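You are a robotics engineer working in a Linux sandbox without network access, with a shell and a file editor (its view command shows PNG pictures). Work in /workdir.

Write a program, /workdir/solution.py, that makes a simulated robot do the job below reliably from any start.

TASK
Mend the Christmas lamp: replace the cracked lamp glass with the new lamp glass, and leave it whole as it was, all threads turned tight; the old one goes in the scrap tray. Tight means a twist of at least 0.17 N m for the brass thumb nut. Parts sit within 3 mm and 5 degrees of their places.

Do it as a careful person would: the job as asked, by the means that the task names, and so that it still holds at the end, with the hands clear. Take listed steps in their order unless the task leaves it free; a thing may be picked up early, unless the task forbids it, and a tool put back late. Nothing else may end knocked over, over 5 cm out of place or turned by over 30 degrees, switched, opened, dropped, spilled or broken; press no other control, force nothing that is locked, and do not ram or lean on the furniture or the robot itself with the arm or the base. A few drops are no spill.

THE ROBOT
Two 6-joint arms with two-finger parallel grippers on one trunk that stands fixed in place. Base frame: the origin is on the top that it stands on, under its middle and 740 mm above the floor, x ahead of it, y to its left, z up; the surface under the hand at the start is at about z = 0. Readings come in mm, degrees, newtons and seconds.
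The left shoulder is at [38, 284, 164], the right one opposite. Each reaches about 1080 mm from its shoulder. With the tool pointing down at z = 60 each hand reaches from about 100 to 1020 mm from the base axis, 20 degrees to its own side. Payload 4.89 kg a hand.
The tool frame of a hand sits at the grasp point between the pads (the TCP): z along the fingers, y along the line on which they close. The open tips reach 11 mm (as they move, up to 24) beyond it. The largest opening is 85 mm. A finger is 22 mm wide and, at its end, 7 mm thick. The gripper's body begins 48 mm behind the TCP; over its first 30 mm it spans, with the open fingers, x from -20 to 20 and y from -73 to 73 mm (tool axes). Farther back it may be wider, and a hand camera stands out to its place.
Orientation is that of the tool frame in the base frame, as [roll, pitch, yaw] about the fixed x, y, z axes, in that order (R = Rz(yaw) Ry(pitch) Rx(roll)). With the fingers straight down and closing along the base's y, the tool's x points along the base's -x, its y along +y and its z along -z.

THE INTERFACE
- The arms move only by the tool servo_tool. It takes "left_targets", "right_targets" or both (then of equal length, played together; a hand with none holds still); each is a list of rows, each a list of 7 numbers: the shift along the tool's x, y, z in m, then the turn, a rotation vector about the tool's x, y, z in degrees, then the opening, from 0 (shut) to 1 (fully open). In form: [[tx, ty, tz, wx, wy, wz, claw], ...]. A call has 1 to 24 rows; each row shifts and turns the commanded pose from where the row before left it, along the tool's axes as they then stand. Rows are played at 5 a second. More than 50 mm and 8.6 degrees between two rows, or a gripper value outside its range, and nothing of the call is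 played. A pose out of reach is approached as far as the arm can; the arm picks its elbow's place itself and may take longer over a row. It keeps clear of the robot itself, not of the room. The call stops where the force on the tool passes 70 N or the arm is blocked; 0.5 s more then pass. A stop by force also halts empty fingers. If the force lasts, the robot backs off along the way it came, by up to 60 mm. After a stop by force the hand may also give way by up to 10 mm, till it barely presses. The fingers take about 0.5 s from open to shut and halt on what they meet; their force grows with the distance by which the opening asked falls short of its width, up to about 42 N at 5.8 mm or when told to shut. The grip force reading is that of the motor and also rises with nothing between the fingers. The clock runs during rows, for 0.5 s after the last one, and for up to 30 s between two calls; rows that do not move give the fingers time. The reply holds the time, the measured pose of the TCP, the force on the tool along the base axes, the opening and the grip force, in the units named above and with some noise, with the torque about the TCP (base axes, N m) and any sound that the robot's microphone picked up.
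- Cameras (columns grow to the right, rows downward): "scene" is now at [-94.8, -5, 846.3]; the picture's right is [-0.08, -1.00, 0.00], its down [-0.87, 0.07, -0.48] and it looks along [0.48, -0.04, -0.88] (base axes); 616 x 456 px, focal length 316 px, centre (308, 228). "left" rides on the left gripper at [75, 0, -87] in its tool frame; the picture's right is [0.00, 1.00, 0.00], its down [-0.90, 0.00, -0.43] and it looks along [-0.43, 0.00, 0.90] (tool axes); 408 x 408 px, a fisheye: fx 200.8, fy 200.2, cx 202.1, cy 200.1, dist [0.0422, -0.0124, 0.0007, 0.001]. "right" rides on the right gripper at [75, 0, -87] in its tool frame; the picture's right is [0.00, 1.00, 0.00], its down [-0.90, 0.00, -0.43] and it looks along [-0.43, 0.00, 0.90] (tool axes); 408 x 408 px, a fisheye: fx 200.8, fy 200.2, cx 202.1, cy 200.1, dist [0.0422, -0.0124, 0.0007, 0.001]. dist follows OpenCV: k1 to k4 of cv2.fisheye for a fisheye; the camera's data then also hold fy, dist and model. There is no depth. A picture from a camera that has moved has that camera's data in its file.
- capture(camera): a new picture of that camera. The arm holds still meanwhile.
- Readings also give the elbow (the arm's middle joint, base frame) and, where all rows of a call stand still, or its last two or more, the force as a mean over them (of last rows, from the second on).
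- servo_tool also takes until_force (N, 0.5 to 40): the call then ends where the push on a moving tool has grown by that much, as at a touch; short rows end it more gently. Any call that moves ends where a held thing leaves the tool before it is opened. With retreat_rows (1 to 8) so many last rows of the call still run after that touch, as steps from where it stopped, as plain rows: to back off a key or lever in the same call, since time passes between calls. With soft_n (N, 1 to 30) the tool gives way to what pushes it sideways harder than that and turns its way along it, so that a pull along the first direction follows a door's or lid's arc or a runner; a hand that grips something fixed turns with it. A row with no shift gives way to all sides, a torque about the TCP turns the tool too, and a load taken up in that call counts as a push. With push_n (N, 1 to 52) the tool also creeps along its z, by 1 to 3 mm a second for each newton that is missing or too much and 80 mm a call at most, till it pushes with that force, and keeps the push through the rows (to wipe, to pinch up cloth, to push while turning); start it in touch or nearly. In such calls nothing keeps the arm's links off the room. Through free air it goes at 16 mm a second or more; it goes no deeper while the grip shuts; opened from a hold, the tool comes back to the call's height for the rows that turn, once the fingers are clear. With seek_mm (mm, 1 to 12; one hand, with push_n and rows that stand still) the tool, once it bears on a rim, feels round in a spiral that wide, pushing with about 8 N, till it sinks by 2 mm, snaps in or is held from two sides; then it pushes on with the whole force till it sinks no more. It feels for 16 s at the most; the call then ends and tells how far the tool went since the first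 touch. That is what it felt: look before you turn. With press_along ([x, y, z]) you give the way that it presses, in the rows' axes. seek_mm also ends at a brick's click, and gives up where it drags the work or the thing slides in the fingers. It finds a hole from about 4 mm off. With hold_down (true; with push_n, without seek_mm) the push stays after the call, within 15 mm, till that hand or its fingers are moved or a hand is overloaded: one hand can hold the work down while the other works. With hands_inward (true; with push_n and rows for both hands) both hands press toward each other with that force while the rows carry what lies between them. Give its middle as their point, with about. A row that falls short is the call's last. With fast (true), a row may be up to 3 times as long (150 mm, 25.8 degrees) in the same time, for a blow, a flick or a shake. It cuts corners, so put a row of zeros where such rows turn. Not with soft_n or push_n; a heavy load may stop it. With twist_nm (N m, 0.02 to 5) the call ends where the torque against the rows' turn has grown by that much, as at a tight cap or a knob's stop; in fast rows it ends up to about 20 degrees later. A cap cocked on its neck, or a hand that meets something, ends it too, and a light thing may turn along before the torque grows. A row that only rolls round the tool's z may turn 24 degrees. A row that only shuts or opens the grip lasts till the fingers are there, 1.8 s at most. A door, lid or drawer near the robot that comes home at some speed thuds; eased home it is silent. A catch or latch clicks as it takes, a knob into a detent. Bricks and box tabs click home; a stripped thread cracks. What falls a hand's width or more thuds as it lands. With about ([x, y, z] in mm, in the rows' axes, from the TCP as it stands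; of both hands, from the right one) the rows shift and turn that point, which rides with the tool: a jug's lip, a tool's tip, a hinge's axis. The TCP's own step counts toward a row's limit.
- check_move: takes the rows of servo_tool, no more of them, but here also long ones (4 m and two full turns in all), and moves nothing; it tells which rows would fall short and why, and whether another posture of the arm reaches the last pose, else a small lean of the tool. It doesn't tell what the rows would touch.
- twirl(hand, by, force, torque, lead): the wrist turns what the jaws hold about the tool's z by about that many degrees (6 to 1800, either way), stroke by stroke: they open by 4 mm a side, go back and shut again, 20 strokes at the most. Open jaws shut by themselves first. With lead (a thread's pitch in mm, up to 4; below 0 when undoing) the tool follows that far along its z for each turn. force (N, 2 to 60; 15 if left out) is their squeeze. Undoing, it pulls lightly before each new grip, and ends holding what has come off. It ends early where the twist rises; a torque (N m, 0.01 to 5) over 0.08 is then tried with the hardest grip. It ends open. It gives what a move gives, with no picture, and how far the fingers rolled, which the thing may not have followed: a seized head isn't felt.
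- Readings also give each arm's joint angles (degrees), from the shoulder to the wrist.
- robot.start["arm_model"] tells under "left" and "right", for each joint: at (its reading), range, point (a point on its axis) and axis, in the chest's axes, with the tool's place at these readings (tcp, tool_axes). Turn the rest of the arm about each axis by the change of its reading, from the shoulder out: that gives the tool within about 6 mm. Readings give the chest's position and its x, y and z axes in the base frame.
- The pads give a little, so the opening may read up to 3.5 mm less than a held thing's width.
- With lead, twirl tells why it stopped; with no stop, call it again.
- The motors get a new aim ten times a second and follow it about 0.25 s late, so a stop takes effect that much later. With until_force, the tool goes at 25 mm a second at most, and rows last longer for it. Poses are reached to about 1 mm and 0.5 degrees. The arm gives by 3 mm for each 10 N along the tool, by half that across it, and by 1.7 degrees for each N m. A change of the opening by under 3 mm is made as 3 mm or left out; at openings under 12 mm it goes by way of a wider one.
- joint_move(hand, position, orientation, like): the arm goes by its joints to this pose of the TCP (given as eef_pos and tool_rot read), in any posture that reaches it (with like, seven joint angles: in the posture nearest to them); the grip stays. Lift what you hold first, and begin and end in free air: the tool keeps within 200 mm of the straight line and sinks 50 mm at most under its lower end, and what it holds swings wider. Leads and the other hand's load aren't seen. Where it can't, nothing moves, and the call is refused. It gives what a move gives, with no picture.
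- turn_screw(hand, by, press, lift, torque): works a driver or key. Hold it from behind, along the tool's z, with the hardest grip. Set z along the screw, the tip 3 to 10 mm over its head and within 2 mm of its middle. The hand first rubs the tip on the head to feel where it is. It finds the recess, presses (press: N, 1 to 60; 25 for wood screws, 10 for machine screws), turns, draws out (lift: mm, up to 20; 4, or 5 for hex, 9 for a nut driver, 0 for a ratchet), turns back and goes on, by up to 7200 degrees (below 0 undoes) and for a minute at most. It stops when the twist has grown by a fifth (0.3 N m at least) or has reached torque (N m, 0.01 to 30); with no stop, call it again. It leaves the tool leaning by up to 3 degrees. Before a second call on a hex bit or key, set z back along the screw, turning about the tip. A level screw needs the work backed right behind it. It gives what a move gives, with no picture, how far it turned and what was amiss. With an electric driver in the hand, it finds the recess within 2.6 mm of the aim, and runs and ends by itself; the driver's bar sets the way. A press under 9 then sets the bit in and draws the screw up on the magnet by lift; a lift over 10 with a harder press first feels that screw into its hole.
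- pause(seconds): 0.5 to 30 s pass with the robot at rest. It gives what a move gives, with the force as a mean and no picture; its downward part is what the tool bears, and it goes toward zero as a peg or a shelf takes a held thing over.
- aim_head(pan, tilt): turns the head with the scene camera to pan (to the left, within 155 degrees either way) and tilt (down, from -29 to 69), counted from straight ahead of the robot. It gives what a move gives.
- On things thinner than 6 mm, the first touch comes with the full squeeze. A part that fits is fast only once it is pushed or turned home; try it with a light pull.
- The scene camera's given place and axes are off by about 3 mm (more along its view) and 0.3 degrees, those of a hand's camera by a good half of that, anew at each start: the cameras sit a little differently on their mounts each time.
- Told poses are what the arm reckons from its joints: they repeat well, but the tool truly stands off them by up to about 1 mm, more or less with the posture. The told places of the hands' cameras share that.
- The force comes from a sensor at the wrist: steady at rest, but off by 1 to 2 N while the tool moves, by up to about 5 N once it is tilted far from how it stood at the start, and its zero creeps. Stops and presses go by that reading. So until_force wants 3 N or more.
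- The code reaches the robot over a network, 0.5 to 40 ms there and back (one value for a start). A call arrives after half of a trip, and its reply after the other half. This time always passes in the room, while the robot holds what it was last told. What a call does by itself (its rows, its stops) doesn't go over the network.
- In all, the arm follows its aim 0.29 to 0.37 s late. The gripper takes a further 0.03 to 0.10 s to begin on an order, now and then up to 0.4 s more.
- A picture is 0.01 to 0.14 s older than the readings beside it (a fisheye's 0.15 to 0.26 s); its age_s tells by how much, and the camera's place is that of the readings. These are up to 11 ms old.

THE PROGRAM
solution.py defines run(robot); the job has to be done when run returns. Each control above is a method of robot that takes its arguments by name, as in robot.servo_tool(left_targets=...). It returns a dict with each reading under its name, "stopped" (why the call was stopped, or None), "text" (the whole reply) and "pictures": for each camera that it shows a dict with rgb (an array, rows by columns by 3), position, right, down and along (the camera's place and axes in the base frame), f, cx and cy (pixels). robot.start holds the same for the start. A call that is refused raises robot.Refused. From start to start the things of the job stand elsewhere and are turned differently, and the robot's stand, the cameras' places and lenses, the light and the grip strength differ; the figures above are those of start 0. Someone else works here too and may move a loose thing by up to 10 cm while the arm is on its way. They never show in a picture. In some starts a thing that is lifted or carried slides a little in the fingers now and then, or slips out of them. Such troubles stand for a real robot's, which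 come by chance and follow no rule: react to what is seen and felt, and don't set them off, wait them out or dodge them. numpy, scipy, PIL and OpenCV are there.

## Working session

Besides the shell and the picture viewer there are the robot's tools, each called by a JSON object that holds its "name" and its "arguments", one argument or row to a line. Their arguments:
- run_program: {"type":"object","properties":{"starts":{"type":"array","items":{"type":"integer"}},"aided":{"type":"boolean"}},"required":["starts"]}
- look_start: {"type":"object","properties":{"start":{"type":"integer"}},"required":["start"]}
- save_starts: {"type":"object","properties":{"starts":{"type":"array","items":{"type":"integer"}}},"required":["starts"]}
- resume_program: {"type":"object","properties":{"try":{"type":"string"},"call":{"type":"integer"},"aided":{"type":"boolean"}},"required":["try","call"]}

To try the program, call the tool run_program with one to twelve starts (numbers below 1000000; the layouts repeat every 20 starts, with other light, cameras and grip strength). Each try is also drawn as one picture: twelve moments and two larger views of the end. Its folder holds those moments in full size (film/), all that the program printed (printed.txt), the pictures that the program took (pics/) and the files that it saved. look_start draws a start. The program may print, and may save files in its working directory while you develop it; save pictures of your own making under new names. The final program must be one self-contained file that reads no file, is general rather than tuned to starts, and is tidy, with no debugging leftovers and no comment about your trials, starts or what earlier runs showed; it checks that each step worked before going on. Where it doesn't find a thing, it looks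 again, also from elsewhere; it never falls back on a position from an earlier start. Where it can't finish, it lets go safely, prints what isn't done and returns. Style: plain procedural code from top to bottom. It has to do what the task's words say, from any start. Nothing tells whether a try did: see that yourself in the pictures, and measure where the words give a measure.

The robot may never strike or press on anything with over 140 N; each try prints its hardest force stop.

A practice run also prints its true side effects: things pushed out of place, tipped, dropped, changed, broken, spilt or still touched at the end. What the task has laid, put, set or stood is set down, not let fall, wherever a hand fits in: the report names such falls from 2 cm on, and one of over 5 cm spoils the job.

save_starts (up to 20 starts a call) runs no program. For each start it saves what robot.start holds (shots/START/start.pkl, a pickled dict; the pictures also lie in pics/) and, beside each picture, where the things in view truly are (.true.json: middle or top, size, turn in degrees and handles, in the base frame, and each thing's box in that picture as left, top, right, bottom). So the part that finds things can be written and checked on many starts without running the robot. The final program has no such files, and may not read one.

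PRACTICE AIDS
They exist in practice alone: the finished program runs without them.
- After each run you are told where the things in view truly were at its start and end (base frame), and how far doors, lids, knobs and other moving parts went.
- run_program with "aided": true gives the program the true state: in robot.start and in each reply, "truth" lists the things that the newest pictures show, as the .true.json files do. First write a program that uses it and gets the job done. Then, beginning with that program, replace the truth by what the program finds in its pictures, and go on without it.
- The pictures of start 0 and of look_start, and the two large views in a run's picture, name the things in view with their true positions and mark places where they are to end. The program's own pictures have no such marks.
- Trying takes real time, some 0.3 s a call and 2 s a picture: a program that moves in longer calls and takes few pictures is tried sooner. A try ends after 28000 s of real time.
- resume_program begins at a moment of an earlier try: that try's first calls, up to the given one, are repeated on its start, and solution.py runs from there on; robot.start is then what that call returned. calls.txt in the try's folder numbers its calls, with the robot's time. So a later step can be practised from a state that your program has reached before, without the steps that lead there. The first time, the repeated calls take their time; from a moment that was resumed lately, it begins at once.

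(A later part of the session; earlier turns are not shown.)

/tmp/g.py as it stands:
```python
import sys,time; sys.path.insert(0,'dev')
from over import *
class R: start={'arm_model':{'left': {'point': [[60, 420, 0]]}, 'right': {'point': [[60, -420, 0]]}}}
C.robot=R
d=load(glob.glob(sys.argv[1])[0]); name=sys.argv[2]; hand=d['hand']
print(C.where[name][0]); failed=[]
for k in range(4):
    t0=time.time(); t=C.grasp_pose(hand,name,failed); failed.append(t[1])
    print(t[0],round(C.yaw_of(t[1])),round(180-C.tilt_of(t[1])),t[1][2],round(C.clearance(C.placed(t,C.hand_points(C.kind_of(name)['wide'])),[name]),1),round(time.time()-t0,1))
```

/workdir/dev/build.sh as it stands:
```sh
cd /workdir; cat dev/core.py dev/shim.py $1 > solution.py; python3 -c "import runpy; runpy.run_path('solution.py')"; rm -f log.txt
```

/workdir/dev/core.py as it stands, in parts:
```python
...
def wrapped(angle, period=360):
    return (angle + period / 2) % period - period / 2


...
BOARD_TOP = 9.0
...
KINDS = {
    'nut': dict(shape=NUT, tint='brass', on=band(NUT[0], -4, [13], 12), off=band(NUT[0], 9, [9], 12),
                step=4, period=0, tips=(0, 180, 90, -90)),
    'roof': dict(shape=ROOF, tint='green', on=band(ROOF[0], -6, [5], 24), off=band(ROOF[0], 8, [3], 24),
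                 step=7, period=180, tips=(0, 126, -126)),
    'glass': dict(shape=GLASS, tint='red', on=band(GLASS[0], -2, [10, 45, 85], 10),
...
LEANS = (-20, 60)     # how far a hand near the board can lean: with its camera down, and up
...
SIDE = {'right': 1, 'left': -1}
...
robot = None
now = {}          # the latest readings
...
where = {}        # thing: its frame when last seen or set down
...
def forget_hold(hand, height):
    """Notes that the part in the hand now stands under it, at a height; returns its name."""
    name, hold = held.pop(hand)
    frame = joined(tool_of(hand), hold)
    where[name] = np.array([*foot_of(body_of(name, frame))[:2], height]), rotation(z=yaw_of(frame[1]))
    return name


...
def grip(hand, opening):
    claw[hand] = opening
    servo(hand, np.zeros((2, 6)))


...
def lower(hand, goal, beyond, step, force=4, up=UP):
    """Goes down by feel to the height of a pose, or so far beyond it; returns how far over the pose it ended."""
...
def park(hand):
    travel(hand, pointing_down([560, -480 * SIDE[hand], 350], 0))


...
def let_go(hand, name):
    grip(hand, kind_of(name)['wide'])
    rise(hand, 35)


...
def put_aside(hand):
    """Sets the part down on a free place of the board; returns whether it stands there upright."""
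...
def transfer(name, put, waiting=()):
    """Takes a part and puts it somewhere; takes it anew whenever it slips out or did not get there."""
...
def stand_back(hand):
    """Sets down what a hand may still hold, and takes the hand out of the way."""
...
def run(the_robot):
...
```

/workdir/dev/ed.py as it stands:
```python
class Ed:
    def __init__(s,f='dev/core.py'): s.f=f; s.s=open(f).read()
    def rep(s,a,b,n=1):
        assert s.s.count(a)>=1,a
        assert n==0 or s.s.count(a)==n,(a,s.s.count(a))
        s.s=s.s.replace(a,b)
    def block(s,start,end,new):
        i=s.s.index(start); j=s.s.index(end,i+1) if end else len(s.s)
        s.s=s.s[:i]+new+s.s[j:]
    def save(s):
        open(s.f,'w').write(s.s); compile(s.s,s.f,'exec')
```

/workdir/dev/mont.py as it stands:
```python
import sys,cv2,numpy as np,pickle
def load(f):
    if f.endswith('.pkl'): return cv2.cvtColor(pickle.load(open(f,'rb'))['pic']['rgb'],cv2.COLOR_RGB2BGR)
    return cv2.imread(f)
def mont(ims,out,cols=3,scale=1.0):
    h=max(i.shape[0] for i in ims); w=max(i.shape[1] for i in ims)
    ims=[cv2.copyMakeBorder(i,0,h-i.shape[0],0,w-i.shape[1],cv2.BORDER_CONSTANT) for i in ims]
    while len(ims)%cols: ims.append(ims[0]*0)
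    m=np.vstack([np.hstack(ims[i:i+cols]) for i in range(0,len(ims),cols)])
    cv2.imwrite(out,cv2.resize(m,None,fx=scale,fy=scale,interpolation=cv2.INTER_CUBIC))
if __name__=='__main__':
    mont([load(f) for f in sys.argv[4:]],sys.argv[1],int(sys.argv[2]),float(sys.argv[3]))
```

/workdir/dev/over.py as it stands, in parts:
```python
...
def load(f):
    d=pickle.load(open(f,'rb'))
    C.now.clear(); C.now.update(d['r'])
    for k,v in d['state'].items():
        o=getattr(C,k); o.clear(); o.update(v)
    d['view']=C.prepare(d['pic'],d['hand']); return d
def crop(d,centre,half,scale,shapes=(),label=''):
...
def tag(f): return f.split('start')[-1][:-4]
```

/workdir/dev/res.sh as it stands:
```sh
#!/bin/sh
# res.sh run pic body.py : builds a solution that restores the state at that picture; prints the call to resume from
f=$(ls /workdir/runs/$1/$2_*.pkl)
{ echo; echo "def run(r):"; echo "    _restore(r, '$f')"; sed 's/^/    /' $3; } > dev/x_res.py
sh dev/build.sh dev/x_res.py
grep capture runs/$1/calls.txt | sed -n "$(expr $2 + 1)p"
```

```bash
cd /workdir && sed -n 140,185p runs/028_start50/log.txt | cut -c1-200; for s in 49 51 52 53 56; do echo == $s; grep -B3 "left the tool" runs/028_start$s/log.txt | grep -v "pic " | sed 's/; the commanded pose is now the measured one//' | cut -c1-190; done | head -90
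```

```text
  333      grasp_pose [314.8 -69.7 112. ] yaw 45 lean 0 [ 0.  0. -1.] room 14
  339      pic 029 right
  339      locate cracked glass [314.7 -69.8  31. ] moved [-0.1 -0.1  0. ] yaw 0.3 tilt 0.0 q[0.9] err [-0.3  0.2 -0.5] yaw 0.0 ttilt 0
  345      lower over -0.1 off [ 0.1 -0.1] at [314.8 -69.9 111.9] F [0.1, 0.0, 0.8] T [-0.01, 0.0, 0.02]
  347      pic 030 right
  347      see_hold 0.25 hold [ 0.1 -0.5 81.2] tilt 179.6 q[0.85, 0.9, 0.89] err [ 0.   0.2 -0.5] yaw 0.0 ttilt 0
  351    INJECT cracked glass [ 18.  -28.  223.9]
  354    > take cracked glass
  357      pic 031 right
  357      spot cracked glass False [ 371.3 -153.3    9. ] yaw 90.9 tilt 0.0 q[0.08, 0.11, 0.1] err [-109.7 -176.3   14.5] yaw 0.0 ttilt 90
  361      pic 032 right
  361      spot cracked glass False [ 371.3 -153.3    9. ] yaw 90.9 tilt 0.0 q[0.1, 0.07, 0.11] err [-109.7 -176.3   14.5] yaw 0.0 ttilt 90
  365      pic 033 right
  365      identify cracked glass [440.8  34.1  36.9] moved [ 7.4 -1.2  0. ] tilt 90.0 q 0.74 n54 err [ 1.2  1.7 -0.1] yaw 0.0 ttilt 90
  365      identify cracked glass [400.5  51.9  36.9] moved [-1.2  3.7  0. ] tilt 90.0 q 0.34 n51 err [-41.9  11.2  -0.1] yaw 0.0 ttilt 90
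  365      spot cracked glass True [440.8  34.1  36.9] yaw 77.2 tilt 90.0 q[] err [ 1.2  1.7 -0.1] yaw 0.0 ttilt 90
  369      pic 034 right
  369      spot cracked glass True [439.5  32.5  36.9] yaw 77.5 tilt 90.0 q[0.69, 0.84, 0.78] err [ 0.   0.4 -0.1] yaw 0.0 ttilt 90
  369      spot tray False [ 375.8 -290.4    9. ] yaw 0.2 tilt 0.0 q[0.0] err [ 0.8 -0.4  0. ] yaw 0.2 ttilt 0
  369      spot new glass True [473.7 216.2   9. ] yaw -6.4 tilt 0.0 q[0.84, 0.85, 0.83] err [-0.3  1.2 -0.5] yaw 0.0 ttilt 0
  369      spot first nut True [433.   92.4   9. ] yaw -179.8 tilt 0.0 q[0.83, 0.87, 0.87] err [ 0.   0.4 -0.5] yaw 0.0 ttilt 0
  369      spot second nut True [372.6  93.2   9. ] yaw 179.9 tilt 0.0 q[0.89, 0.89, 0.87] err [-0.4  0.2 -0.5] yaw 0.0 ttilt 0
  369      spot roof False [253.6 113.    9. ] yaw 90.9 tilt 0.0 q[0.0, 0.0, 0.0] err [-0.4 -0.  -0.5] yaw 0.9 ttilt 0
  369      grasp_pose [478.7  23.9  50.3] yaw 168 lean 10 [ 0.2  0.  -1. ] room 20
  380      pic 035 right
  380      identify cracked glass [439.3  31.9  36.9] moved [-0.2 -0.7  0. ] tilt 90.0 q 0.73 n51 err [-0.   0.7 -0.1] yaw 0.0 ttilt 90
  387      lower over 0.0 off [0.4 0.8] at [479.1  25.   50.4] F [0.3, 0.2, 0.2] T [-0.03, 0.04, 0.0]
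  391    > put_aside right
  391      aside_pose [323.  166.2  66.4] yaw -30 lean 60 arm 37 hand 30
  401      pic 036 right
  401      spot tray True [ 379.6 -289.     9. ] yaw 0.3 tilt 0.0 q[0.94] 
  401      spot new glass True [474.4 215.4   9. ] yaw -6.5 tilt 0.0 q[0.75, 0.78, 0.78] err [ 0.4  0.4 -0.5] yaw 0.0 ttilt 0
  401      spot first nut False [433.   92.4   9. ] yaw -179.8 tilt 0.0 q[0.0, 0.0, 0.0] err [ 0.   0.4 -0.5] yaw 0.0 ttilt 0
  401      spot second nut False [372.6  93.2   9. ] yaw 179.9 tilt 0.0 q[0.0, 0.0, 0.0] err [-0.4  0.2 -0.5] yaw 0.0 ttilt 0
  401      spot roof True [254.4 113.3   9. ] yaw 90.3 tilt 0.0 q[1.0] err [ 0.4  0.3 -0.5] yaw 0.3 ttilt 0
  401      aside_pose [323.  166.2  66.4] yaw -30 lean 60 arm 37 hand 29
  414      lower over -0.0 off [ 0.7 -0.1] at [323.7 166.1  66.4] F [-1.5, -0.6, 3.1] T [-0.05, -0.33, -0.17]
  416    > take cracked glass
  416      TEXT ['heard: thud'] [559.7, 478.8, 352.2] [323.7, 165.5, 176.1]
  417      TEXT ['heard: thud'] [559.7, 478.8, 352.2] [323.3, 165.9, 176.5]
  427      pic 037 left
  427      spot cracked glass False [314.1 172.7   9. ] yaw -120.1 tilt 0.0 q[0.05, 0.05, 0.05] err [-783.9 -180.3  763.5] yaw 0.0 ttilt 90
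  431      pic 038 left
  431      spot cracked glass False [314.1 172.7   9. ] yaw -120.1 tilt 0.0 q[0.05, 0.06, 0.05] err [-783.9 -180.3  763.5] yaw 0.0 ttilt 90
  434      pic 039 left
  434      spot cracked glass False [314.1 172.7   9. ] yaw -120.1 tilt 0.0 q[0.0, 0.0, 0.0] err [-783.9 -180.3  763.5] yaw 0.0 ttilt 90
== 49
  265      lower over -0.2 off [-0.8 -0.2] at [263.7 -69.6 161.8] F [0.0, -0.8, 0.6] T [0.11, -0.01, 0.02]
  267      see_hold 0.30 hold [-0.4  0.4 45.9] tilt 179.5 q[1.0] err [-0.7  0.4 -0.5] yaw 0.3 ttilt 0
  267      TEXT ['stopped in row 4 (right hand): the held thing left the tool'] [559.8, 479.8, 349.7] [263.7, -69.8, 201.6]
--
  352      identify cracked glass [394.7 -29.9  36.9] moved [-0.3  0.1  0. ] tilt 90.0 q 0.85 n51 err [-0.3  1.1 -0.1] yaw 0.0 ttilt 90
  360      lower over -0.1 off [-0.7 -0.2] at [425.  -59.1  50.4] F [-0.1, -0.4, 0.4] T [0.04, -0.02, 0.01]
  362      TEXT ['stopped in row 4 (right hand): the held thing left the tool'] [559.7, 479.9, 349.8] [425.4, -59.2, 90.7]
== 51
  248      identify first nut [424.4  -6.3  22.8] moved [0.3 0.2 0.2] tilt 90.3 q 0.78 n79 err [0.1 0.2 0.8] yaw 0.0 ttilt 90
  255      lower over -0.1 off [-0.7 -0.5] at [424.6 -16.4  39.4] F [-0.5, -0.3, 0.6] T [0.03, -0.06, 0.0]
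  257      TEXT ['stopped in row 4 (right hand): the held thing left the tool'] [559.0, 480.2, 350.1] [425.6, -17.1, 79.5]
--
  368        wind_back [265.6  29.7 154.2] F [-0.1, -0.3, 0.3]
  376        wind_back [265.5  29.8 154.2] F [0.0, -0.6, 0.6]
  385    aside_pose [382.7 123.6  37.4] yaw 120 lean 0 arm 68 hand 36
  385    TEXT ['heard: thud', 'stopped in row 9 (right hand): the held thing left the tool'] [559.0, 480.2, 350.1] [318.6, 135.4, 201.0]
--
  750      identify new glass [279.8 211.7  37.7] moved [-0.   0.   0.8] tilt 90.5 q 0.79 n51 err [-0.1  0.3  0.3] yaw 0.0 ttilt 90
  757      lower over -0.2 off [-0.2 -0.3] at [278.5 166.5  50.5] F [-0.6, -0.2, 0.3] T [-0.01, -0.07, -0.01]
  758      TEXT ['stopped in row 4 (left hand): the held thing left the tool'] [278.5, 160.1, 89.9] [562.0, -479.5, 351.8]
--
  884      lower over -0.1 off [-0.   0.2] at [382.2 -55.5  54.9] F [-0.7, -0.8, -0.4] T [0.09, -0.09, -0.01]
  886      see_hold 0.38 hold [ 0.   0.3 45.7] tilt 179.5 q[0.98] err [-0.1 -0.6 -0.5] yaw 0.0 ttilt 0
  888    TEXT ['stopped in row 2 (right hand): the held thing left the tool'] [561.3, 479.7, 348.2] [382.0, -54.9, 143.1]
== 52
  255      lower over -0.0 off [-0.4 -0.4] at [287.4  76.2  37. ] F [0.3, 1.3, 0.3] T [-0.12, 0.03, 0.01]
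  258    > put_aside right
  258      aside_pose [385.5 136.1  37.1] yaw -60 lean 25 arm 38 hand 35
  258      TEXT ['stopped in row 4 (right hand): the held thing left the tool'] [561.8, 478.7, 350.5] [288.9, 93.8, 202.7]
--
  387      lower over 0.4 off [0.5 0.3] at [398.1 -82.2  37.7] F [0.4, 0.0, 0.0] T [0.0, 0.09, 0.02]
  390    > put_aside right
  390      aside_pose [401.8 -63.   28.3] yaw 90 lean 60 arm 49 hand 23
  390      TEXT ['stopped in row 1 (right hand): the held thing left the tool'] [561.8, 478.6, 350.3] [397.0, -95.8, 83.0]
== 53
  476      lower over 0.2 off [0.1 0.4] at [451.6  66.6  37.2] F [-0.2, 0.0, 0.2] T [-0.02, -0.05, 0.02]
  479      see_hold 0.39 hold [-0.5 -0.2 28.2] tilt 179.6 q[0.95] err [-0.1 -0.8 -0.5] yaw 0.0 ttilt 0
  481    TEXT ['stopped in row 4 (right hand): the held thing left the tool'] [559.5, 480.1, 350.3] [450.8, 67.0, 199.6]
== 56
  735      identify first nut [443.   77.   15.4] moved [-0.3  0.   0. ] tilt 50.3 q 0.70 n79 err [0.5 0.3 0.2] yaw 0.0 ttilt 47
  741      lower over 0.5 off [-0.5  0.5] at [443.9  70.2  38.8] F [0.7, 0.2, 0.6] T [-0.02, 0.09, -0.01]
  743      TEXT ['stopped in row 5 (right hand): the held thing left the tool'] [560.8, 481.0, 348.1] [445.9, 69.9, 78.6]
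--
  767      lower over -0.4 off [0.  0.1] at [446.6  85.2  36.6] F [1.1, 0.3, 0.6] T [-0.04, 0.13, -0.01]
  769      see_hold 0.26 hold [ 0.2 -0.1 27.5] tilt 179.6 q[1.0] err [ 0.6 -0.1 -0.5] yaw 0.0 ttilt 0
  769      TEXT ['stopped in row 5 (right hand): the held thing left the tool'] [560.8, 481.1, 348.1] [446.6, 85.2, 76.7]
--
  826      lower over 1.0 off [ 0. -0.] at [367.7  62.9  38. ] F [1.3, 0.1, 1.4] T [-0.04, 0.22, -0.02]
  829      see_hold 0.20 hold [ 0. -0. 29.] tilt 179.8 q[0.95] err [-0.4 -0.2 -0.5] yaw 0.0 ttilt 0
  831    TEXT ['heard: thud', 'stopped in row 4 (right hand): the held thing left the tool'] [560.8, 481.0, 348.0] [366.9, 62.7, 201.5]
```

```bash
cd /workdir && cat > /tmp/e.py <<'E'
import sys; sys.path.insert(0,'dev')
from ed import Ed
e=Ed()
e.block("# aside: where, from the lamp", "# The parts' places on the lamp", """# aside: where, from the lamp, it is best laid aside. gap: how far over its seat it is lined up.
# slide: how far it may slide in the fingers on its way there. thread: its turns, of 1 mm each.
# flip: the turn, end over end, after which it is the same. topple: the tilt beyond which it must not be let go.
KINDS['nut'].update(aside=(130, 90), gap=8, slide=1, thread=6, flip=360, topple=180)
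KINDS['roof'].update(aside=(130, -45), gap=19, slide=8, thread=0, flip=360, topple=180)
KINDS['glass'].update(aside=(60, 220), gap=12, slide=8, thread=0, flip=180, topple=22)
""")
e.rep('''def grasp_pose(hand''','''def righting(kind, slant):
    """The hand's lean that brings a part, held so far aslant, nearest to upright, and the tilt that then remains."""
    slant = wrapped(slant - np.mean(LEANS), kind['flip']) + np.mean(LEANS)
    return np.clip(slant, *LEANS), slant - np.clip(slant, *LEANS)


def grasp_pose(hand''')
e.rep("0.4 * abs(slant - np.clip(slant, *LEANS))","0.4 * abs(righting(kind, slant)[1])")
e.rep('''"""A pose that sets the part on a free place of the board, as nearly upright as the hand can lean."""''',
      '''"""A pose that sets the part on a free place of the board: nearly upright, or on its side if it would topple."""''')
e.rep("""    lean = np.clip(np.degrees(np.arctan2(hold[1][0, 2], -hold[1][2, 2])), *LEANS)
""","""    lean, tilt = righting(kind, np.degrees(np.arctan2(hold[1][0, 2], -hold[1][2, 2])))
    if abs(tilt) > kind['topple']:
        lean += tilt - 90 * np.sign(tilt)
""")
e.save()
E
python3 /tmp/e.py && awk 'length>120 {print NR": "$0}' dev/core.py; python3 /tmp/g.py 'runs/028_start50/035_*' 'cracked glass'
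cat > /tmp/b.py <<'E'
try:
    transfer('cracked glass', put_in_tray)
except Unfinished as e: print(e)
for hand in SIDE: stand_back(hand)
E
sh dev/res.sh 028_start50 034 /tmp/b.py
```

```text
[439.51  32.54  36.92]
[476.46  24.38  49.7 ] -12 20 [-0.34 -0.   -0.94] 32.4 0.0
[476.46  24.38  49.7 ] -12 20 [-0.34 -0.   -0.94] 32.4 0.0
[481.01  23.38  50.52] -12 0 [ 0. -0. -1.] 32.8 0.0
[478.7   23.89  50.31] 168 10 [ 0.17  0.   -0.98] 19.7 0.0
212 369.3 s capture
```

{"name": "resume_program", "arguments": {
  "try": "028_start50",
  "call": 212,
  "aided": true
}}

```text
start 50: the program ran to its end; ended at 481 s after 75 calls; force stops 0; side effects: none; picture: runs/029_start50/film.png
truly, at the start (base frame, mm): new lamp glass middle [474.0, 215.0, 52.0], turned 125.0 degrees; lamp roof middle [315.0, -70.0, 135.0], turned -90.0 degrees; brass thumb nut middle [315.0, -20.0, 128.0], turned -90.0 degrees; brass thumb nut middle [315.0, -120.0, 128.0], turned -90.0 degrees; cracked lamp glass middle [315.0, -70.0, 74.0], turned -90.0 degrees; scrap tray top [375.0, -290.0, 13.0], turned -90.0 degrees; lamp leaflet middle [613.0, -61.0, 133.0], turned -91.0 degrees; scrap tray middle [375.0, -290.0, 19.0], turned -90.0 degrees; lamp foot middle [315.0, -70.0, 70.0], turned -90.0 degrees; grey project board middle [345.0, -70.0, 5.0], turned -90.0 degrees
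truly, at the end (base frame, mm): new lamp glass middle [474.0, 215.0, 52.0], turned 125.0 degrees; lamp roof middle [254.0, 113.0, 29.0], turned -90.0 degrees; brass thumb nut middle [373.0, 93.0, 17.0], turned 35.0 degrees; brass thumb nut middle [433.0, 92.0, 17.0], turned 44.0 degrees; cracked lamp glass middle [379.0, -291.0, 56.0], turned -88.0 degrees; scrap tray top [375.0, -290.0, 13.0], turned -90.0 degrees; scrap tray middle [375.0, -290.0, 19.0], turned -90.0 degrees
```

```bash
cd /workdir && cat > /tmp/g2.py <<'E'
import sys; sys.path.insert(0,'dev')
from over import *
ims=[]
for r in sorted(glob.glob('runs/0[12]*_start*')):
    fs=sorted(glob.glob(r+'/*.pkl'))
    tl=[]
    for f in fs:
        d=pickle.load(open(f,'rb'))
        for t in d['truth']:
            if t['name']=='new lamp glass' and 'tilt' in t:
                if not tl or abs(tl[-1]-t['tilt'])>20: tl.append(t['tilt'])
                if 80<t['tilt']<100 and 'grip_part' in f and len(ims)<6 and 'state' in d:
                    try:
                        dd=load(f); ims.append(crop(dd,t['centre'],90,2.6,label=tag(f)))
                    except Exception as e: pass
    if len(tl)>1: print(r,tl)
while len(ims)%3: ims.append(ims[0]*0)
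cv2.imwrite('/tmp/m.png',np.vstack([np.hstack(ims[i:i+3]) for i in range(0,len(ims),3)]))
E
python3 /tmp/g2.py
```

```text
runs/016_start0 [0, 180]
runs/016_start1 [0, 180]
runs/016_start5 [0, 90, 0]
runs/019_start22 [0, 90, 180]
runs/021_start29 [0, 97, 132, 180]
runs/021_start31 [0, 84, 0]
runs/026_start46 [0, 90, 55, 90, 0]
runs/028_start51 [0, 90, 180]
runs/028_start54 [0, 91, 59, 90, 180]
runs/028_start56 [0, 90, 0]
```

View /tmp/m.png

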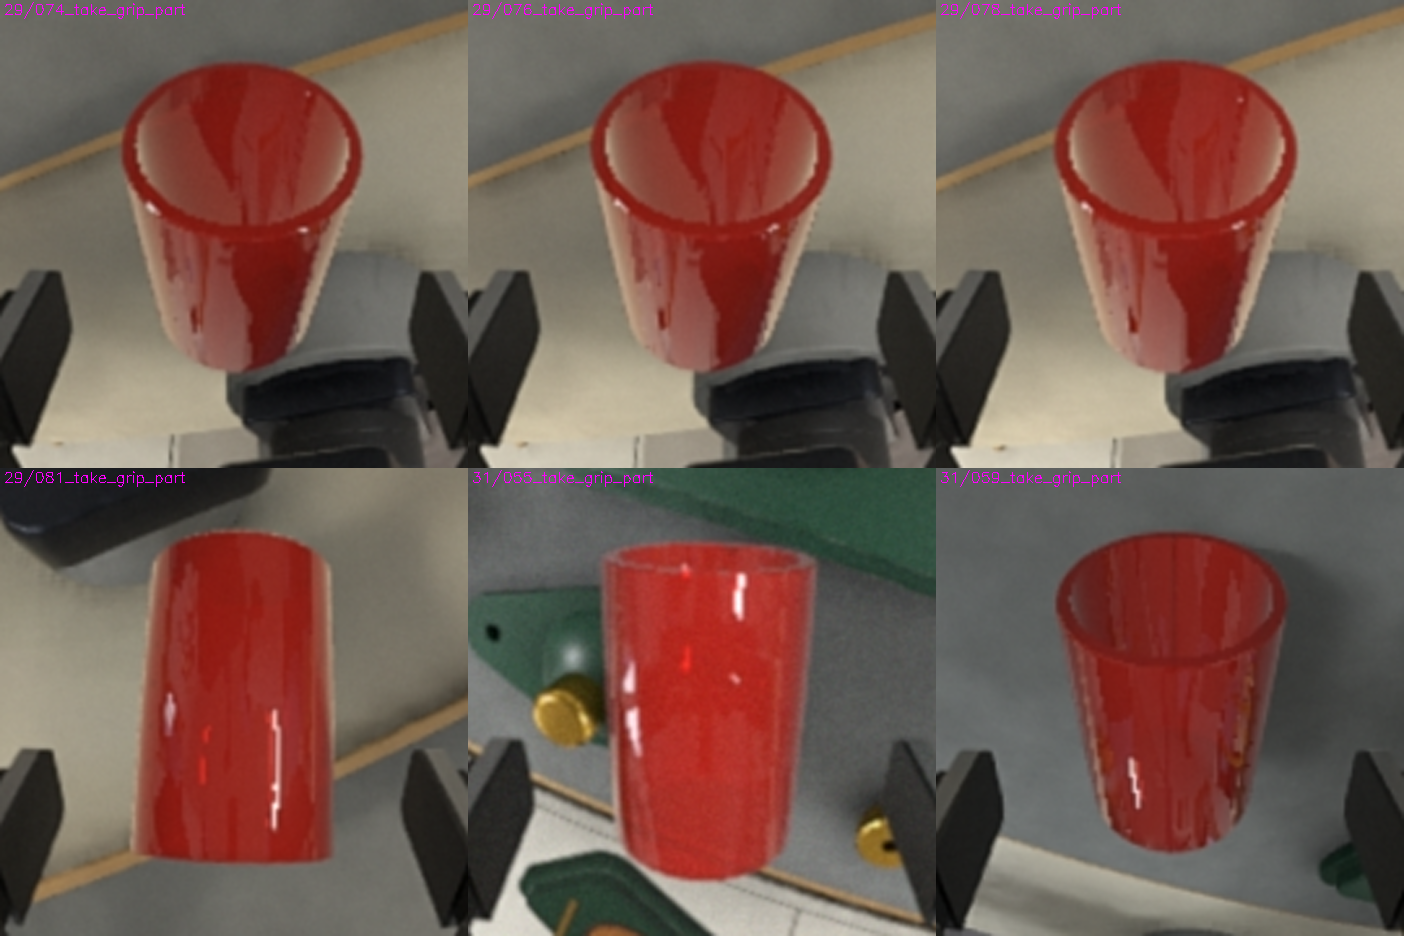

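```bash
cd /workdir && cat > /tmp/e.py <<'E'
import sys; sys.path.insert(0,'dev')
from ed import Ed
e=Ed()
e.block("def stand_back(", "def run(", '''def free_hand(hand):
    """Sets down the part in a hand: on a free place, or failing that on whatever is under it."""
    try:
        put_aside(hand)
    except Unfinished:
        lower(hand, where['board'], BOARD_TOP, 4)
        let_go(hand, forget_hold(hand, BOARD_TOP))


def stand_back(hand):
    """Takes a hand out of the way, empty."""
    try:
        if hand in held:
            free_hand(hand)
        grip(hand, min(now[hand + '_opening'] + 14, 85))
        park(hand)
    except (Unfinished, Dropped, robot.Refused) as trouble:
        print('The %s hand stays where it is: %s.' % (hand, trouble))


''')
e.save()
E
python3 /tmp/e.py && cp dev/core.py dev/core_v8.py && cp dev/core.py solution.py && python3 -c "import runpy; runpy.run_path('solution.py')" && wc -l solution.py && grep -n "open(\|pickle\|truth\|import " solution.py; grep -n "#" solution.py | cut -c1-150
```

```text
1198 solution.py
6:import cv2
7:import numpy as np
8:from scipy.ndimage import map_coordinates
9:from scipy.spatial.transform import Rotation
12:# ---------------------------------------------------------------- geometry
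130:# ---------------------------------------------------------------- the things and their measures
134:TIGHT = 0.26          # N m; well over the 0.17 asked, for the wrist's reading is noisy
146:# tint, on, off: the colour that marks a kind of thing, and points that should and should not show it.
147:# step, period: the spacing of the places where it is looked for; the turn after which it looks the same (0: round).
148:# tips: the angles about its x axis at which it can rest.
163:# grasp, core: the height over a part's underside of the TCP, and of the point that is pinched when it is taken aslant.
164:# slant: how far from its axis the fingers can come at it.
165:# width, wide, tight: the opening on it, round it, and asked to hold it.
169:# aside: where, from the lamp, it is best laid aside. gap: how far over its seat it is lined up.
170:# slide: how far it may slide in the fingers on its way there. thread: its turns, of 1 mm each.
171:# flip: the turn, end over end, after which it is the same. topple: the tilt beyond which it must not be let go.
175:# The parts' places on the lamp: along its x, and over its underside.
178:# Shifts and turns, from its seat, with which a part is offered to it.
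182:LEANS = (-20, 60)     # how far a hand near the board can lean: with its camera down, and up
183:LOST = 'left the tool'    # in the reason for a stop, when a held thing has slipped out
188:now = {}          # the latest readings
189:claw = {}         # hand: the opening asked of it
190:mount = {}        # hand: its camera's frame in the tool's
191:where = {}        # thing: its frame when last seen or set down
192:fitted = set()    # the parts that are on the lamp
193:held = {}         # hand: (part, the part's frame in the tool's)
247:# ---------------------------------------------------------------- pictures
466:# ---------------------------------------------------------------- the arms
722:# ---------------------------------------------------------------- finding things
882:# ---------------------------------------------------------------- taking and setting down
1057:# ---------------------------------------------------------------- the nuts
1060:NUT_FREE, NUT_LIGHT = 33, 21    # openings: just clear of a nut, and holding it lightly
1131:# ---------------------------------------------------------------- the job
```

{"name": "run_program", "arguments": {
  "starts": [1000,1001,1002,1003,1004,1005,1006,1007,1008,1009]
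}}

```text
start 1000: the program ran to its end; ended at 832 s after 527 calls; force stops 0; side effects: none; picture: runs/030_start1000/film.png
truly, at the start (base frame, mm): new lamp glass middle [347.0, 238.0, 52.0], turned -175.0 degrees; lamp roof middle [315.0, -20.0, 135.0], turned -90.0 degrees; brass thumb nut middle [315.0, 30.0, 128.0], turned -90.0 degrees; brass thumb nut middle [315.0, -70.0, 128.0], turned -90.0 degrees; cracked lamp glass middle [315.0, -20.0, 74.0], turned -90.0 degrees; scrap tray top [375.0, -240.0, 13.0], turned -90.0 degrees; lamp leaflet middle [610.0, -20.0, 133.0], turned -90.0 degrees; scrap tray middle [375.0, -240.0, 19.0], turned -90.0 degrees; grey project board middle [345.0, -20.0, 5.0], turned -90.0 degrees; lamp foot middle [315.0, -20.0, 70.0], turned -90.0 degrees
truly, at the end (base frame, mm): new lamp glass middle [316.0, -20.0, 74.0], turned 149.0 degrees; lamp roof middle [315.0, -20.0, 135.0], turned -90.0 degrees; brass thumb nut middle [315.0, 30.0, 128.0], turned -93.0 degrees; brass thumb nut middle [314.0, -70.0, 128.0], turned -64.0 degrees; cracked lamp glass middle [378.0, -240.0, 56.0], turned -91.0 degrees; scrap tray top [375.0, -240.0, 13.0], turned -90.0 degrees
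The first nut slipped out of the fingers; taking it again.
The lamp is mended.

start 1001: the program ran to its end; ended at 673 s after 397 calls; force stops 0; side effects: none; picture: runs/030_start1001/film.png
truly, at the start (base frame, mm): new lamp glass middle [261.0, 211.0, 52.0], turned -145.0 degrees; lamp roof middle [265.0, 30.0, 135.0], turned -90.0 degrees; brass thumb nut middle [265.0, 80.0, 128.0], turned -90.0 degrees; brass thumb nut middle [265.0, -20.0, 128.0], turned -90.0 degrees; cracked lamp glass middle [265.0, 30.0, 74.0], turned -90.0 degrees; scrap tray top [325.0, -190.0, 13.0], turned -90.0 degrees; lamp leaflet middle [560.0, 30.0, 133.0], turned -90.0 degrees; scrap tray middle [325.0, -190.0, 19.0], turned -90.0 degrees
truly, at the end (base frame, mm): new lamp glass middle [265.0, 31.0, 74.0], turned -170.0 degrees; lamp roof middle [265.0, 31.0, 135.0], turned -91.0 degrees; brass thumb nut middle [265.0, 81.0, 128.0], turned -74.0 degrees; brass thumb nut middle [264.0, -19.0, 128.0], turned -60.0 degrees; cracked lamp glass middle [328.0, -190.0, 56.0], turned -90.0 degrees; scrap tray top [325.0, -190.0, 13.0], turned -90.0 degrees
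The lamp is mended.

start 1002: the program ran to its end; ended at 853 s after 571 calls; force stops 0; side effects: none; picture: runs/030_start1002/film.png
truly, at the start (base frame, mm): new lamp glass middle [280.0, 180.0, 52.0], turned 112.0 degrees; lamp roof middle [265.0, 30.0, 135.0], turned -90.0 degrees; brass thumb nut middle [265.0, 80.0, 128.0], turned -90.0 degrees; brass thumb nut middle [265.0, -20.0, 128.0], turned -90.0 degrees; cracked lamp glass middle [265.0, 30.0, 74.0], turned -90.0 degrees; scrap tray top [325.0, -190.0, 13.0], turned -90.0 degrees; lamp leaflet middle [560.0, 30.0, 133.0], turned -90.0 degrees; scrap tray middle [325.0, -190.0, 19.0], turned -90.0 degrees
truly, at the end (base frame, mm): new lamp glass middle [266.0, 30.0, 74.0], turned 90.0 degrees; lamp roof middle [265.0, 29.0, 135.0], turned -90.0 degrees; brass thumb nut middle [265.0, 79.0, 128.0], turned -71.0 degrees; brass thumb nut middle [265.0, -21.0, 128.0], turned -43.0 degrees; cracked lamp glass middle [328.0, -190.0, 56.0], turned -90.0 degrees; scrap tray top [325.0, -190.0, 13.0], turned -90.0 degrees
The lamp is mended.

start 1003: the program ran to its end; ended at 726 s after 437 calls; force stops 0; side effects: none; picture: runs/030_start1003/film.png
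truly, at the start (base frame, mm): new lamp glass middle [382.0, 254.0, 52.0], turned -34.0 degrees; lamp roof middle [315.0, -20.0, 135.0], turned -90.0 degrees; brass thumb nut middle [315.0, 30.0, 128.0], turned -90.0 degrees; brass thumb nut middle [315.0, -70.0, 128.0], turned -90.0 degrees; cracked lamp glass middle [315.0, -20.0, 74.0], turned -90.0 degrees; scrap tray top [375.0, -240.0, 13.0], turned -90.0 degrees; scrap tray middle [375.0, -240.0, 19.0], turned -90.0 degrees; lamp leaflet middle [610.0, -20.0, 133.0], turned -90.0 degrees; lamp foot middle [315.0, -20.0, 70.0], turned -90.0 degrees; grey project board middle [345.0, -20.0, 5.0], turned -90.0 degrees
truly, at the end (base frame, mm): new lamp glass middle [314.0, -20.0, 74.0], turned -74.0 degrees; lamp roof middle [314.0, -21.0, 135.0], turned -91.0 degrees; brass thumb nut middle [315.0, 30.0, 128.0], turned -58.0 degrees; brass thumb nut middle [314.0, -70.0, 128.0], turned -73.0 degrees; cracked lamp glass middle [378.0, -240.0, 56.0], turned -91.0 degrees; scrap tray top [375.0, -240.0, 13.0], turned -90.0 degrees
The lamp is mended.

start 1004: the program ran to its end; ended at 678 s after 410 calls; force stops 0; side effects: none; picture: runs/030_start1004/film.png
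truly, at the start (base frame, mm): new lamp glass middle [344.0, 248.0, 52.0], turned 140.0 degrees; lamp roof middle [265.0, -70.0, 135.0], turned -90.0 degrees; brass thumb nut middle [265.0, -20.0, 128.0], turned -90.0 degrees; brass thumb nut middle [265.0, -120.0, 128.0], turned -90.0 degrees; cracked lamp glass middle [265.0, -70.0, 74.0], turned -90.0 degrees; scrap tray top [325.0, -290.0, 13.0], turned -90.0 degrees; lamp leaflet middle [560.0, -70.0, 133.0], turned -90.0 degrees; scrap tray middle [325.0, -290.0, 19.0], turned -90.0 degrees
truly, at the end (base frame, mm): new lamp glass middle [266.0, -71.0, 74.0], turned 101.0 degrees; lamp roof middle [266.0, -71.0, 135.0], turned -90.0 degrees; brass thumb nut middle [266.0, -21.0, 128.0], turned -62.0 degrees; brass thumb nut middle [265.0, -121.0, 128.0], turned -88.0 degrees; cracked lamp glass middle [323.0, -291.0, 56.0], turned -106.0 degrees; scrap tray top [325.0, -290.0, 13.0], turned -90.0 degrees
The lamp is mended.

start 1005: the program ran to its end; ended at 678 s after 413 calls; force stops 0; side effects: none; picture: runs/030_start1005/film.png
truly, at the start (base frame, mm): new lamp glass middle [413.0, 248.0, 52.0], turned -107.0 degrees; lamp roof middle [315.0, -20.0, 135.0], turned -90.0 degrees; brass thumb nut middle [315.0, 30.0, 128.0], turned -90.0 degrees; brass thumb nut middle [315.0, -70.0, 128.0], turned -90.0 degrees; cracked lamp glass middle [315.0, -20.0, 74.0], turned -90.0 degrees; scrap tray top [375.0, -240.0, 13.0], turned -90.0 degrees; lamp leaflet middle [616.0, -23.0, 133.0], turned -90.0 degrees; scrap tray middle [375.0, -240.0, 19.0], turned -90.0 degrees
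truly, at the end (base frame, mm): new lamp glass middle [315.0, -19.0, 74.0], turned -146.0 degrees; lamp roof middle [316.0, -19.0, 135.0], turned -91.0 degrees; brass thumb nut middle [316.0, 31.0, 128.0], turned -90.0 degrees; brass thumb nut middle [315.0, -69.0, 128.0], turned -14.0 degrees; cracked lamp glass middle [377.0, -239.0, 56.0], turned -90.0 degrees; scrap tray top [375.0, -240.0, 13.0], turned -90.0 degrees
The lamp is mended.

start 1006: the program ran to its end; ended at 684 s after 411 calls; force stops 0; side effects: none; picture: runs/030_start1006/film.png
truly, at the start (base frame, mm): new lamp glass middle [450.0, 277.0, 52.0], turned -88.0 degrees; lamp roof middle [315.0, -20.0, 135.0], turned -90.0 degrees; brass thumb nut middle [315.0, 30.0, 128.0], turned -90.0 degrees; brass thumb nut middle [315.0, -70.0, 128.0], turned -90.0 degrees; cracked lamp glass middle [315.0, -20.0, 74.0], turned -90.0 degrees; scrap tray top [375.0, -240.0, 13.0], turned -90.0 degrees; lamp leaflet middle [610.0, -20.0, 133.0], turned -90.0 degrees; scrap tray middle [375.0, -240.0, 19.0], turned -90.0 degrees; lamp foot middle [315.0, -20.0, 70.0], turned -90.0 degrees; grey project board middle [345.0, -20.0, 5.0], turned -90.0 degrees
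truly, at the end (base frame, mm): new lamp glass middle [315.0, -21.0, 74.0], turned -128.0 degrees; lamp roof middle [315.0, -20.0, 135.0], turned -90.0 degrees; brass thumb nut middle [315.0, 30.0, 128.0], turned -100.0 degrees; brass thumb nut middle [314.0, -70.0, 128.0], turned -21.0 degrees; cracked lamp glass middle [378.0, -239.0, 56.0], turned -91.0 degrees; scrap tray top [375.0, -240.0, 13.0], turned -90.0 degrees
The lamp is mended.

start 1007: the program ran to its end; ended at 707 s after 436 calls; force stops 0; side effects: none; picture: runs/030_start1007/film.png
truly, at the start (base frame, mm): new lamp glass middle [373.0, 250.0, 52.0], turned -56.0 degrees; lamp roof middle [315.0, 30.0, 135.0], turned -90.0 degrees; brass thumb nut middle [315.0, 80.0, 128.0], turned -90.0 degrees; brass thumb nut middle [315.0, -20.0, 128.0], turned -90.0 degrees; cracked lamp glass middle [315.0, 30.0, 74.0], turned -90.0 degrees; scrap tray top [375.0, -190.0, 13.0], turned -90.0 degrees; lamp leaflet middle [613.0, 34.0, 133.0], turned -90.0 degrees; scrap tray middle [375.0, -190.0, 19.0], turned -90.0 degrees; lamp foot middle [315.0, 30.0, 70.0], turned -90.0 degrees; grey project board middle [345.0, 30.0, 5.0], turned -90.0 degrees
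truly, at the end (base frame, mm): new lamp glass middle [314.0, 30.0, 74.0], turned -97.0 degrees; lamp roof middle [315.0, 30.0, 135.0], turned -91.0 degrees; brass thumb nut middle [315.0, 80.0, 128.0], turned -104.0 degrees; brass thumb nut middle [314.0, -20.0, 128.0], turned -55.0 degrees; cracked lamp glass middle [378.0, -189.0, 56.0], turned -90.0 degrees; scrap tray top [375.0, -190.0, 13.0], turned -90.0 degrees
The lamp is mended.

start 1008: the program ran to its end; ended at 669 s after 404 calls; force stops 0; side effects: none; picture: runs/030_start1008/film.png
truly, at the start (base frame, mm): new lamp glass middle [335.0, 146.0, 52.0], turned -125.0 degrees; lamp roof middle [315.0, -70.0, 135.0], turned -90.0 degrees; brass thumb nut middle [315.0, -20.0, 128.0], turned -90.0 degrees; brass thumb nut middle [315.0, -120.0, 128.0], turned -90.0 degrees; cracked lamp glass middle [315.0, -70.0, 74.0], turned -90.0 degrees; scrap tray top [375.0, -290.0, 13.0], turned -90.0 degrees; lamp leaflet middle [610.0, -70.0, 133.0], turned -90.0 degrees; scrap tray middle [375.0, -290.0, 19.0], turned -90.0 degrees; lamp foot middle [315.0, -70.0, 70.0], turned -90.0 degrees; grey project board middle [345.0, -70.0, 5.0], turned -90.0 degrees
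truly, at the end (base frame, mm): new lamp glass middle [315.0, -70.0, 74.0], turned -150.0 degrees; lamp roof middle [316.0, -69.0, 135.0], turned -91.0 degrees; brass thumb nut middle [316.0, -20.0, 128.0], turned -54.0 degrees; brass thumb nut middle [315.0, -120.0, 128.0], turned -76.0 degrees; cracked lamp glass middle [375.0, -290.0, 56.0], turned -91.0 degrees; scrap tray top [375.0, -290.0, 13.0], turned -90.0 degrees; scrap tray middle [375.0, -290.0, 19.0], turned -90.0 degrees
The lamp is mended.

start 1009: the program ran to its end; ended at 676 s after 411 calls; force stops 0; side effects: none; picture: runs/030_start1009/film.png
truly, at the start (base frame, mm): new lamp glass middle [270.0, 63.0, 52.0], turned 43.0 degrees; lamp roof middle [265.0, -70.0, 135.0], turned -90.0 degrees; brass thumb nut middle [265.0, -20.0, 128.0], turned -90.0 degrees; brass thumb nut middle [265.0, -120.0, 128.0], turned -90.0 degrees; cracked lamp glass middle [265.0, -70.0, 74.0], turned -90.0 degrees; scrap tray top [325.0, -290.0, 13.0], turned -90.0 degrees; lamp leaflet middle [560.0, -70.0, 133.0], turned -90.0 degrees; grey project board middle [295.0, -70.0, 5.0], turned -90.0 degrees; lamp foot middle [265.0, -70.0, 70.0], turned -90.0 degrees
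truly, at the end (base frame, mm): new lamp glass middle [265.0, -70.0, 74.0], turned 33.0 degrees; lamp roof middle [266.0, -70.0, 135.0], turned -90.0 degrees; brass thumb nut middle [265.0, -20.0, 128.0], turned -91.0 degrees; brass thumb nut middle [265.0, -120.0, 128.0], turned -43.0 degrees; cracked lamp glass middle [323.0, -290.0, 56.0], turned -106.0 degrees; scrap tray top [325.0, -290.0, 13.0], turned -90.0 degrees
The lamp is mended.
```

```bash
cd /workdir; cmp solution.py dev/core.py && cmp solution.py runs/030_start1000/solution.py && echo same; ls runs/030_start1002 runs/030_start1002/pics | head -20; for d in runs/030_*; do echo $d $(grep -c capture $d/calls.txt) $(ls $d/pics/*.png | wc -l); done; python3 - <<'E'
import glob,cv2,numpy as np
ims=[]
for d in sorted(glob.glob('/workdir/runs/030_*')):
    fs=sorted(glob.glob(d+'/pics/*right.png'))
    im=cv2.imread(fs[-3]); im=cv2.resize(im[20:250,70:335],None,fx=1.2,fy=1.2,interpolation=cv2.INTER_CUBIC)
    cv2.putText(im,d[-4:],(3,14),0,.5,(255,0,255),1); ims.append(im)
cv2.imwrite('/tmp/m.png',np.vstack([np.hstack(ims[:5]),np.hstack(ims[5:])]))
for s in (1000,1002):
    fs=sorted(glob.glob('/workdir/runs/030_start%d/pics/*.png'%s))[10:]
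    ims=[]
    for f in fs:
        im=cv2.resize(cv2.imread(f)[0:300,54:354],(150,150),interpolation=cv2.INTER_AREA); cv2.putText(im,f.split('/')[-1][:5],(3,14),0,.45,(255,0,255),1); ims.append(im)
    while len(ims)%11: ims.append(ims[0]*0)
    cv2.imwrite('/tmp/s%d.png'%s,np.vstack([np.hstack(ims[i:i+11]) for i in range(0,len(ims),11)]))
E
```

```text
same
runs/030_start1002:
calls.txt
film
film.png
pics
printed.txt
solution.py

runs/030_start1002/pics:
000_left.json
000_left.png
000_right.json
000_right.png
000_scene.json
000_scene.png
005_left.json
005_left.png
009_left.json
009_left.png
012_left.json
runs/030_start1000 73 76
runs/030_start1001 59 62
runs/030_start1002 80 83
runs/030_start1003 64 67
runs/030_start1004 57 60
runs/030_start1005 57 60
runs/030_start1006 60 63
runs/030_start1007 63 66
runs/030_start1008 57 60
runs/030_start1009 60 63
```

View /tmp/m.png

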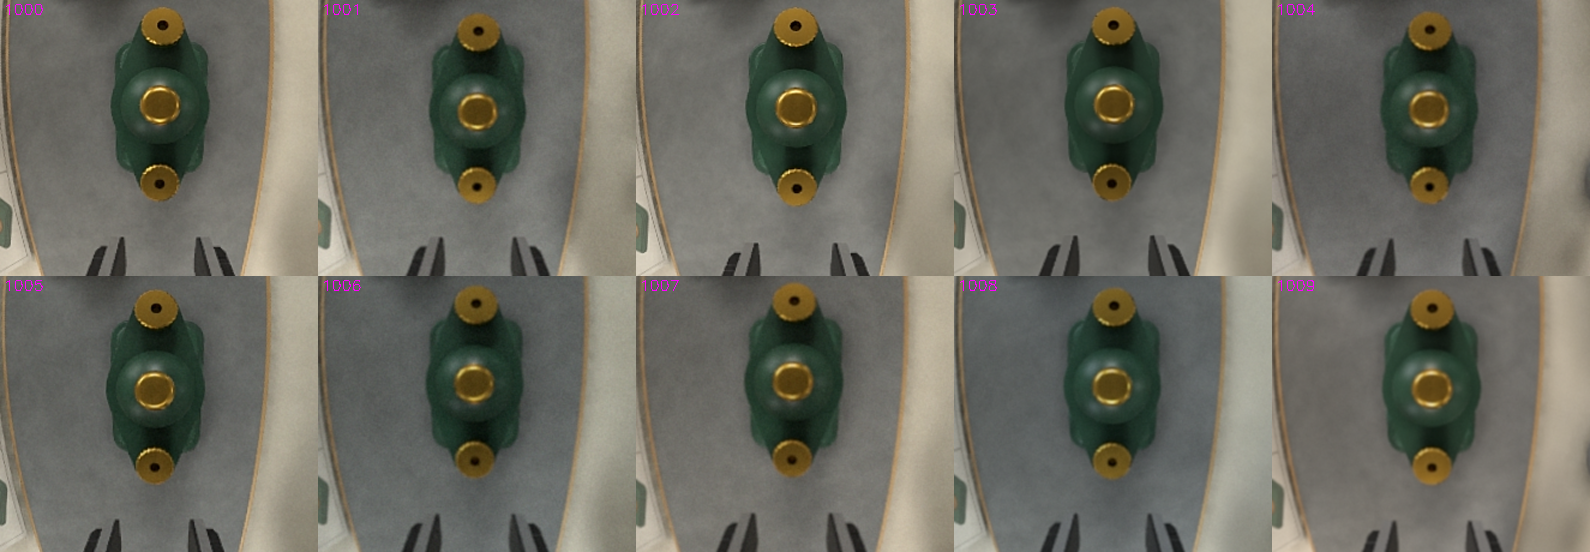

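View /tmp/s1002.png

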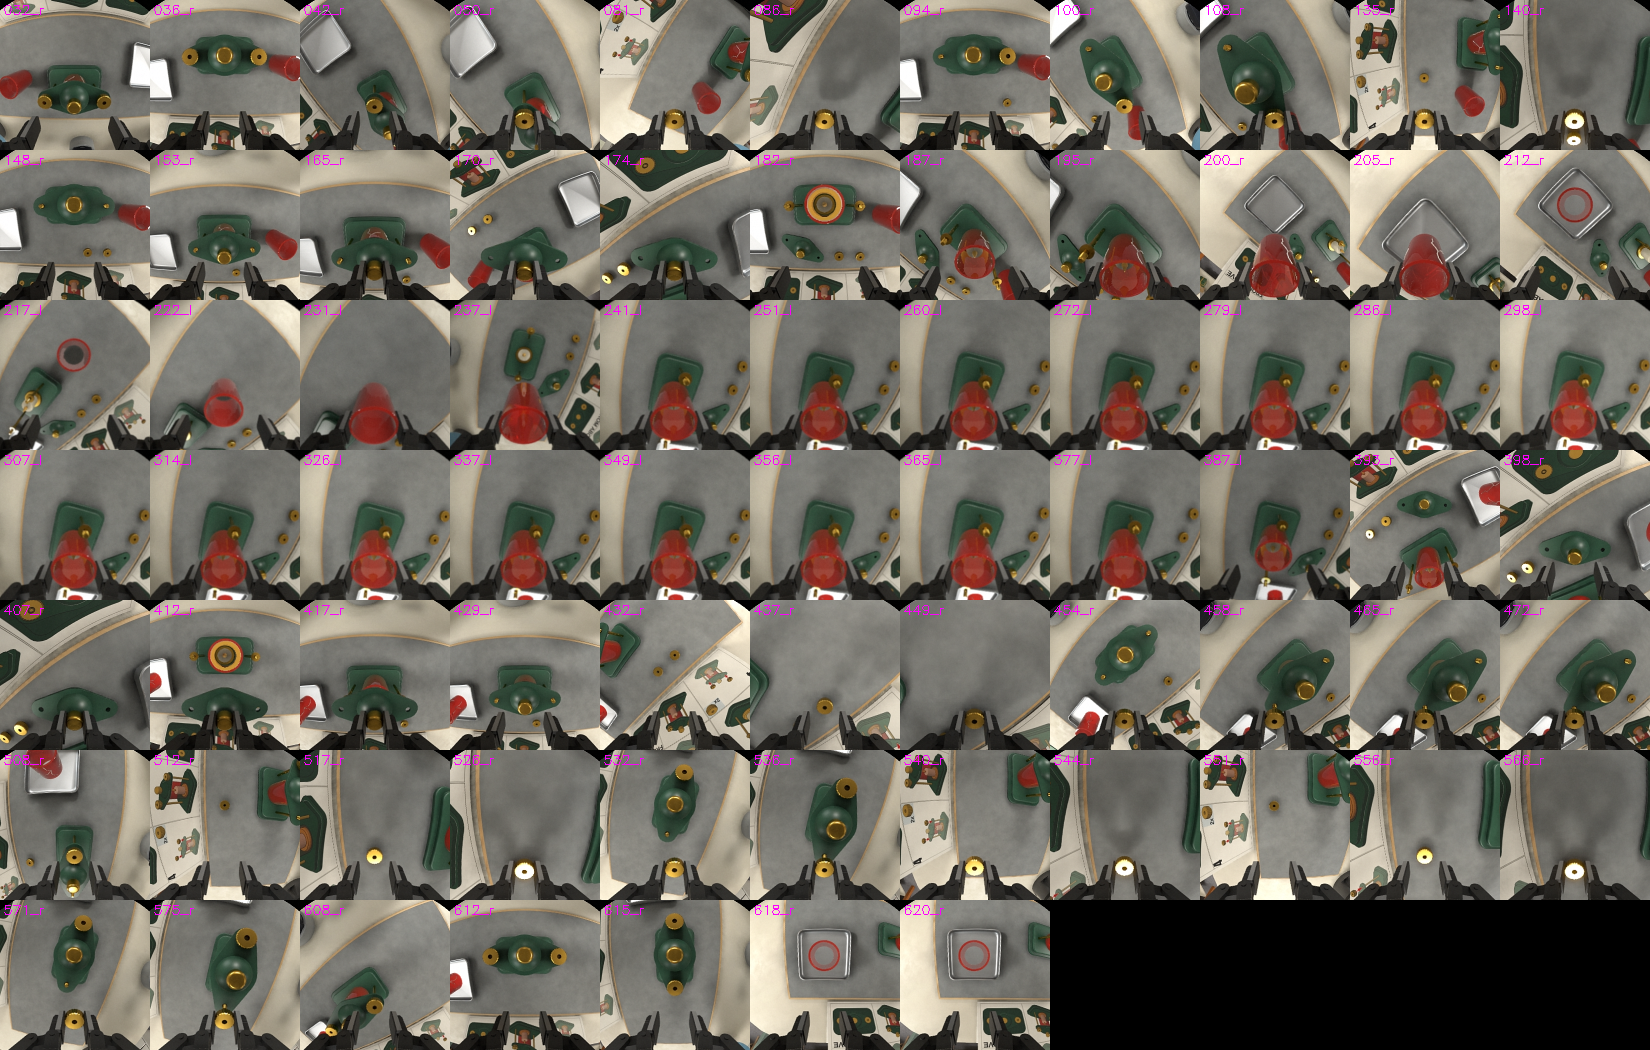

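```bash
cd /workdir && sh dev/build.sh && wc -l solution.py
```

```text
1273 solution.py
```

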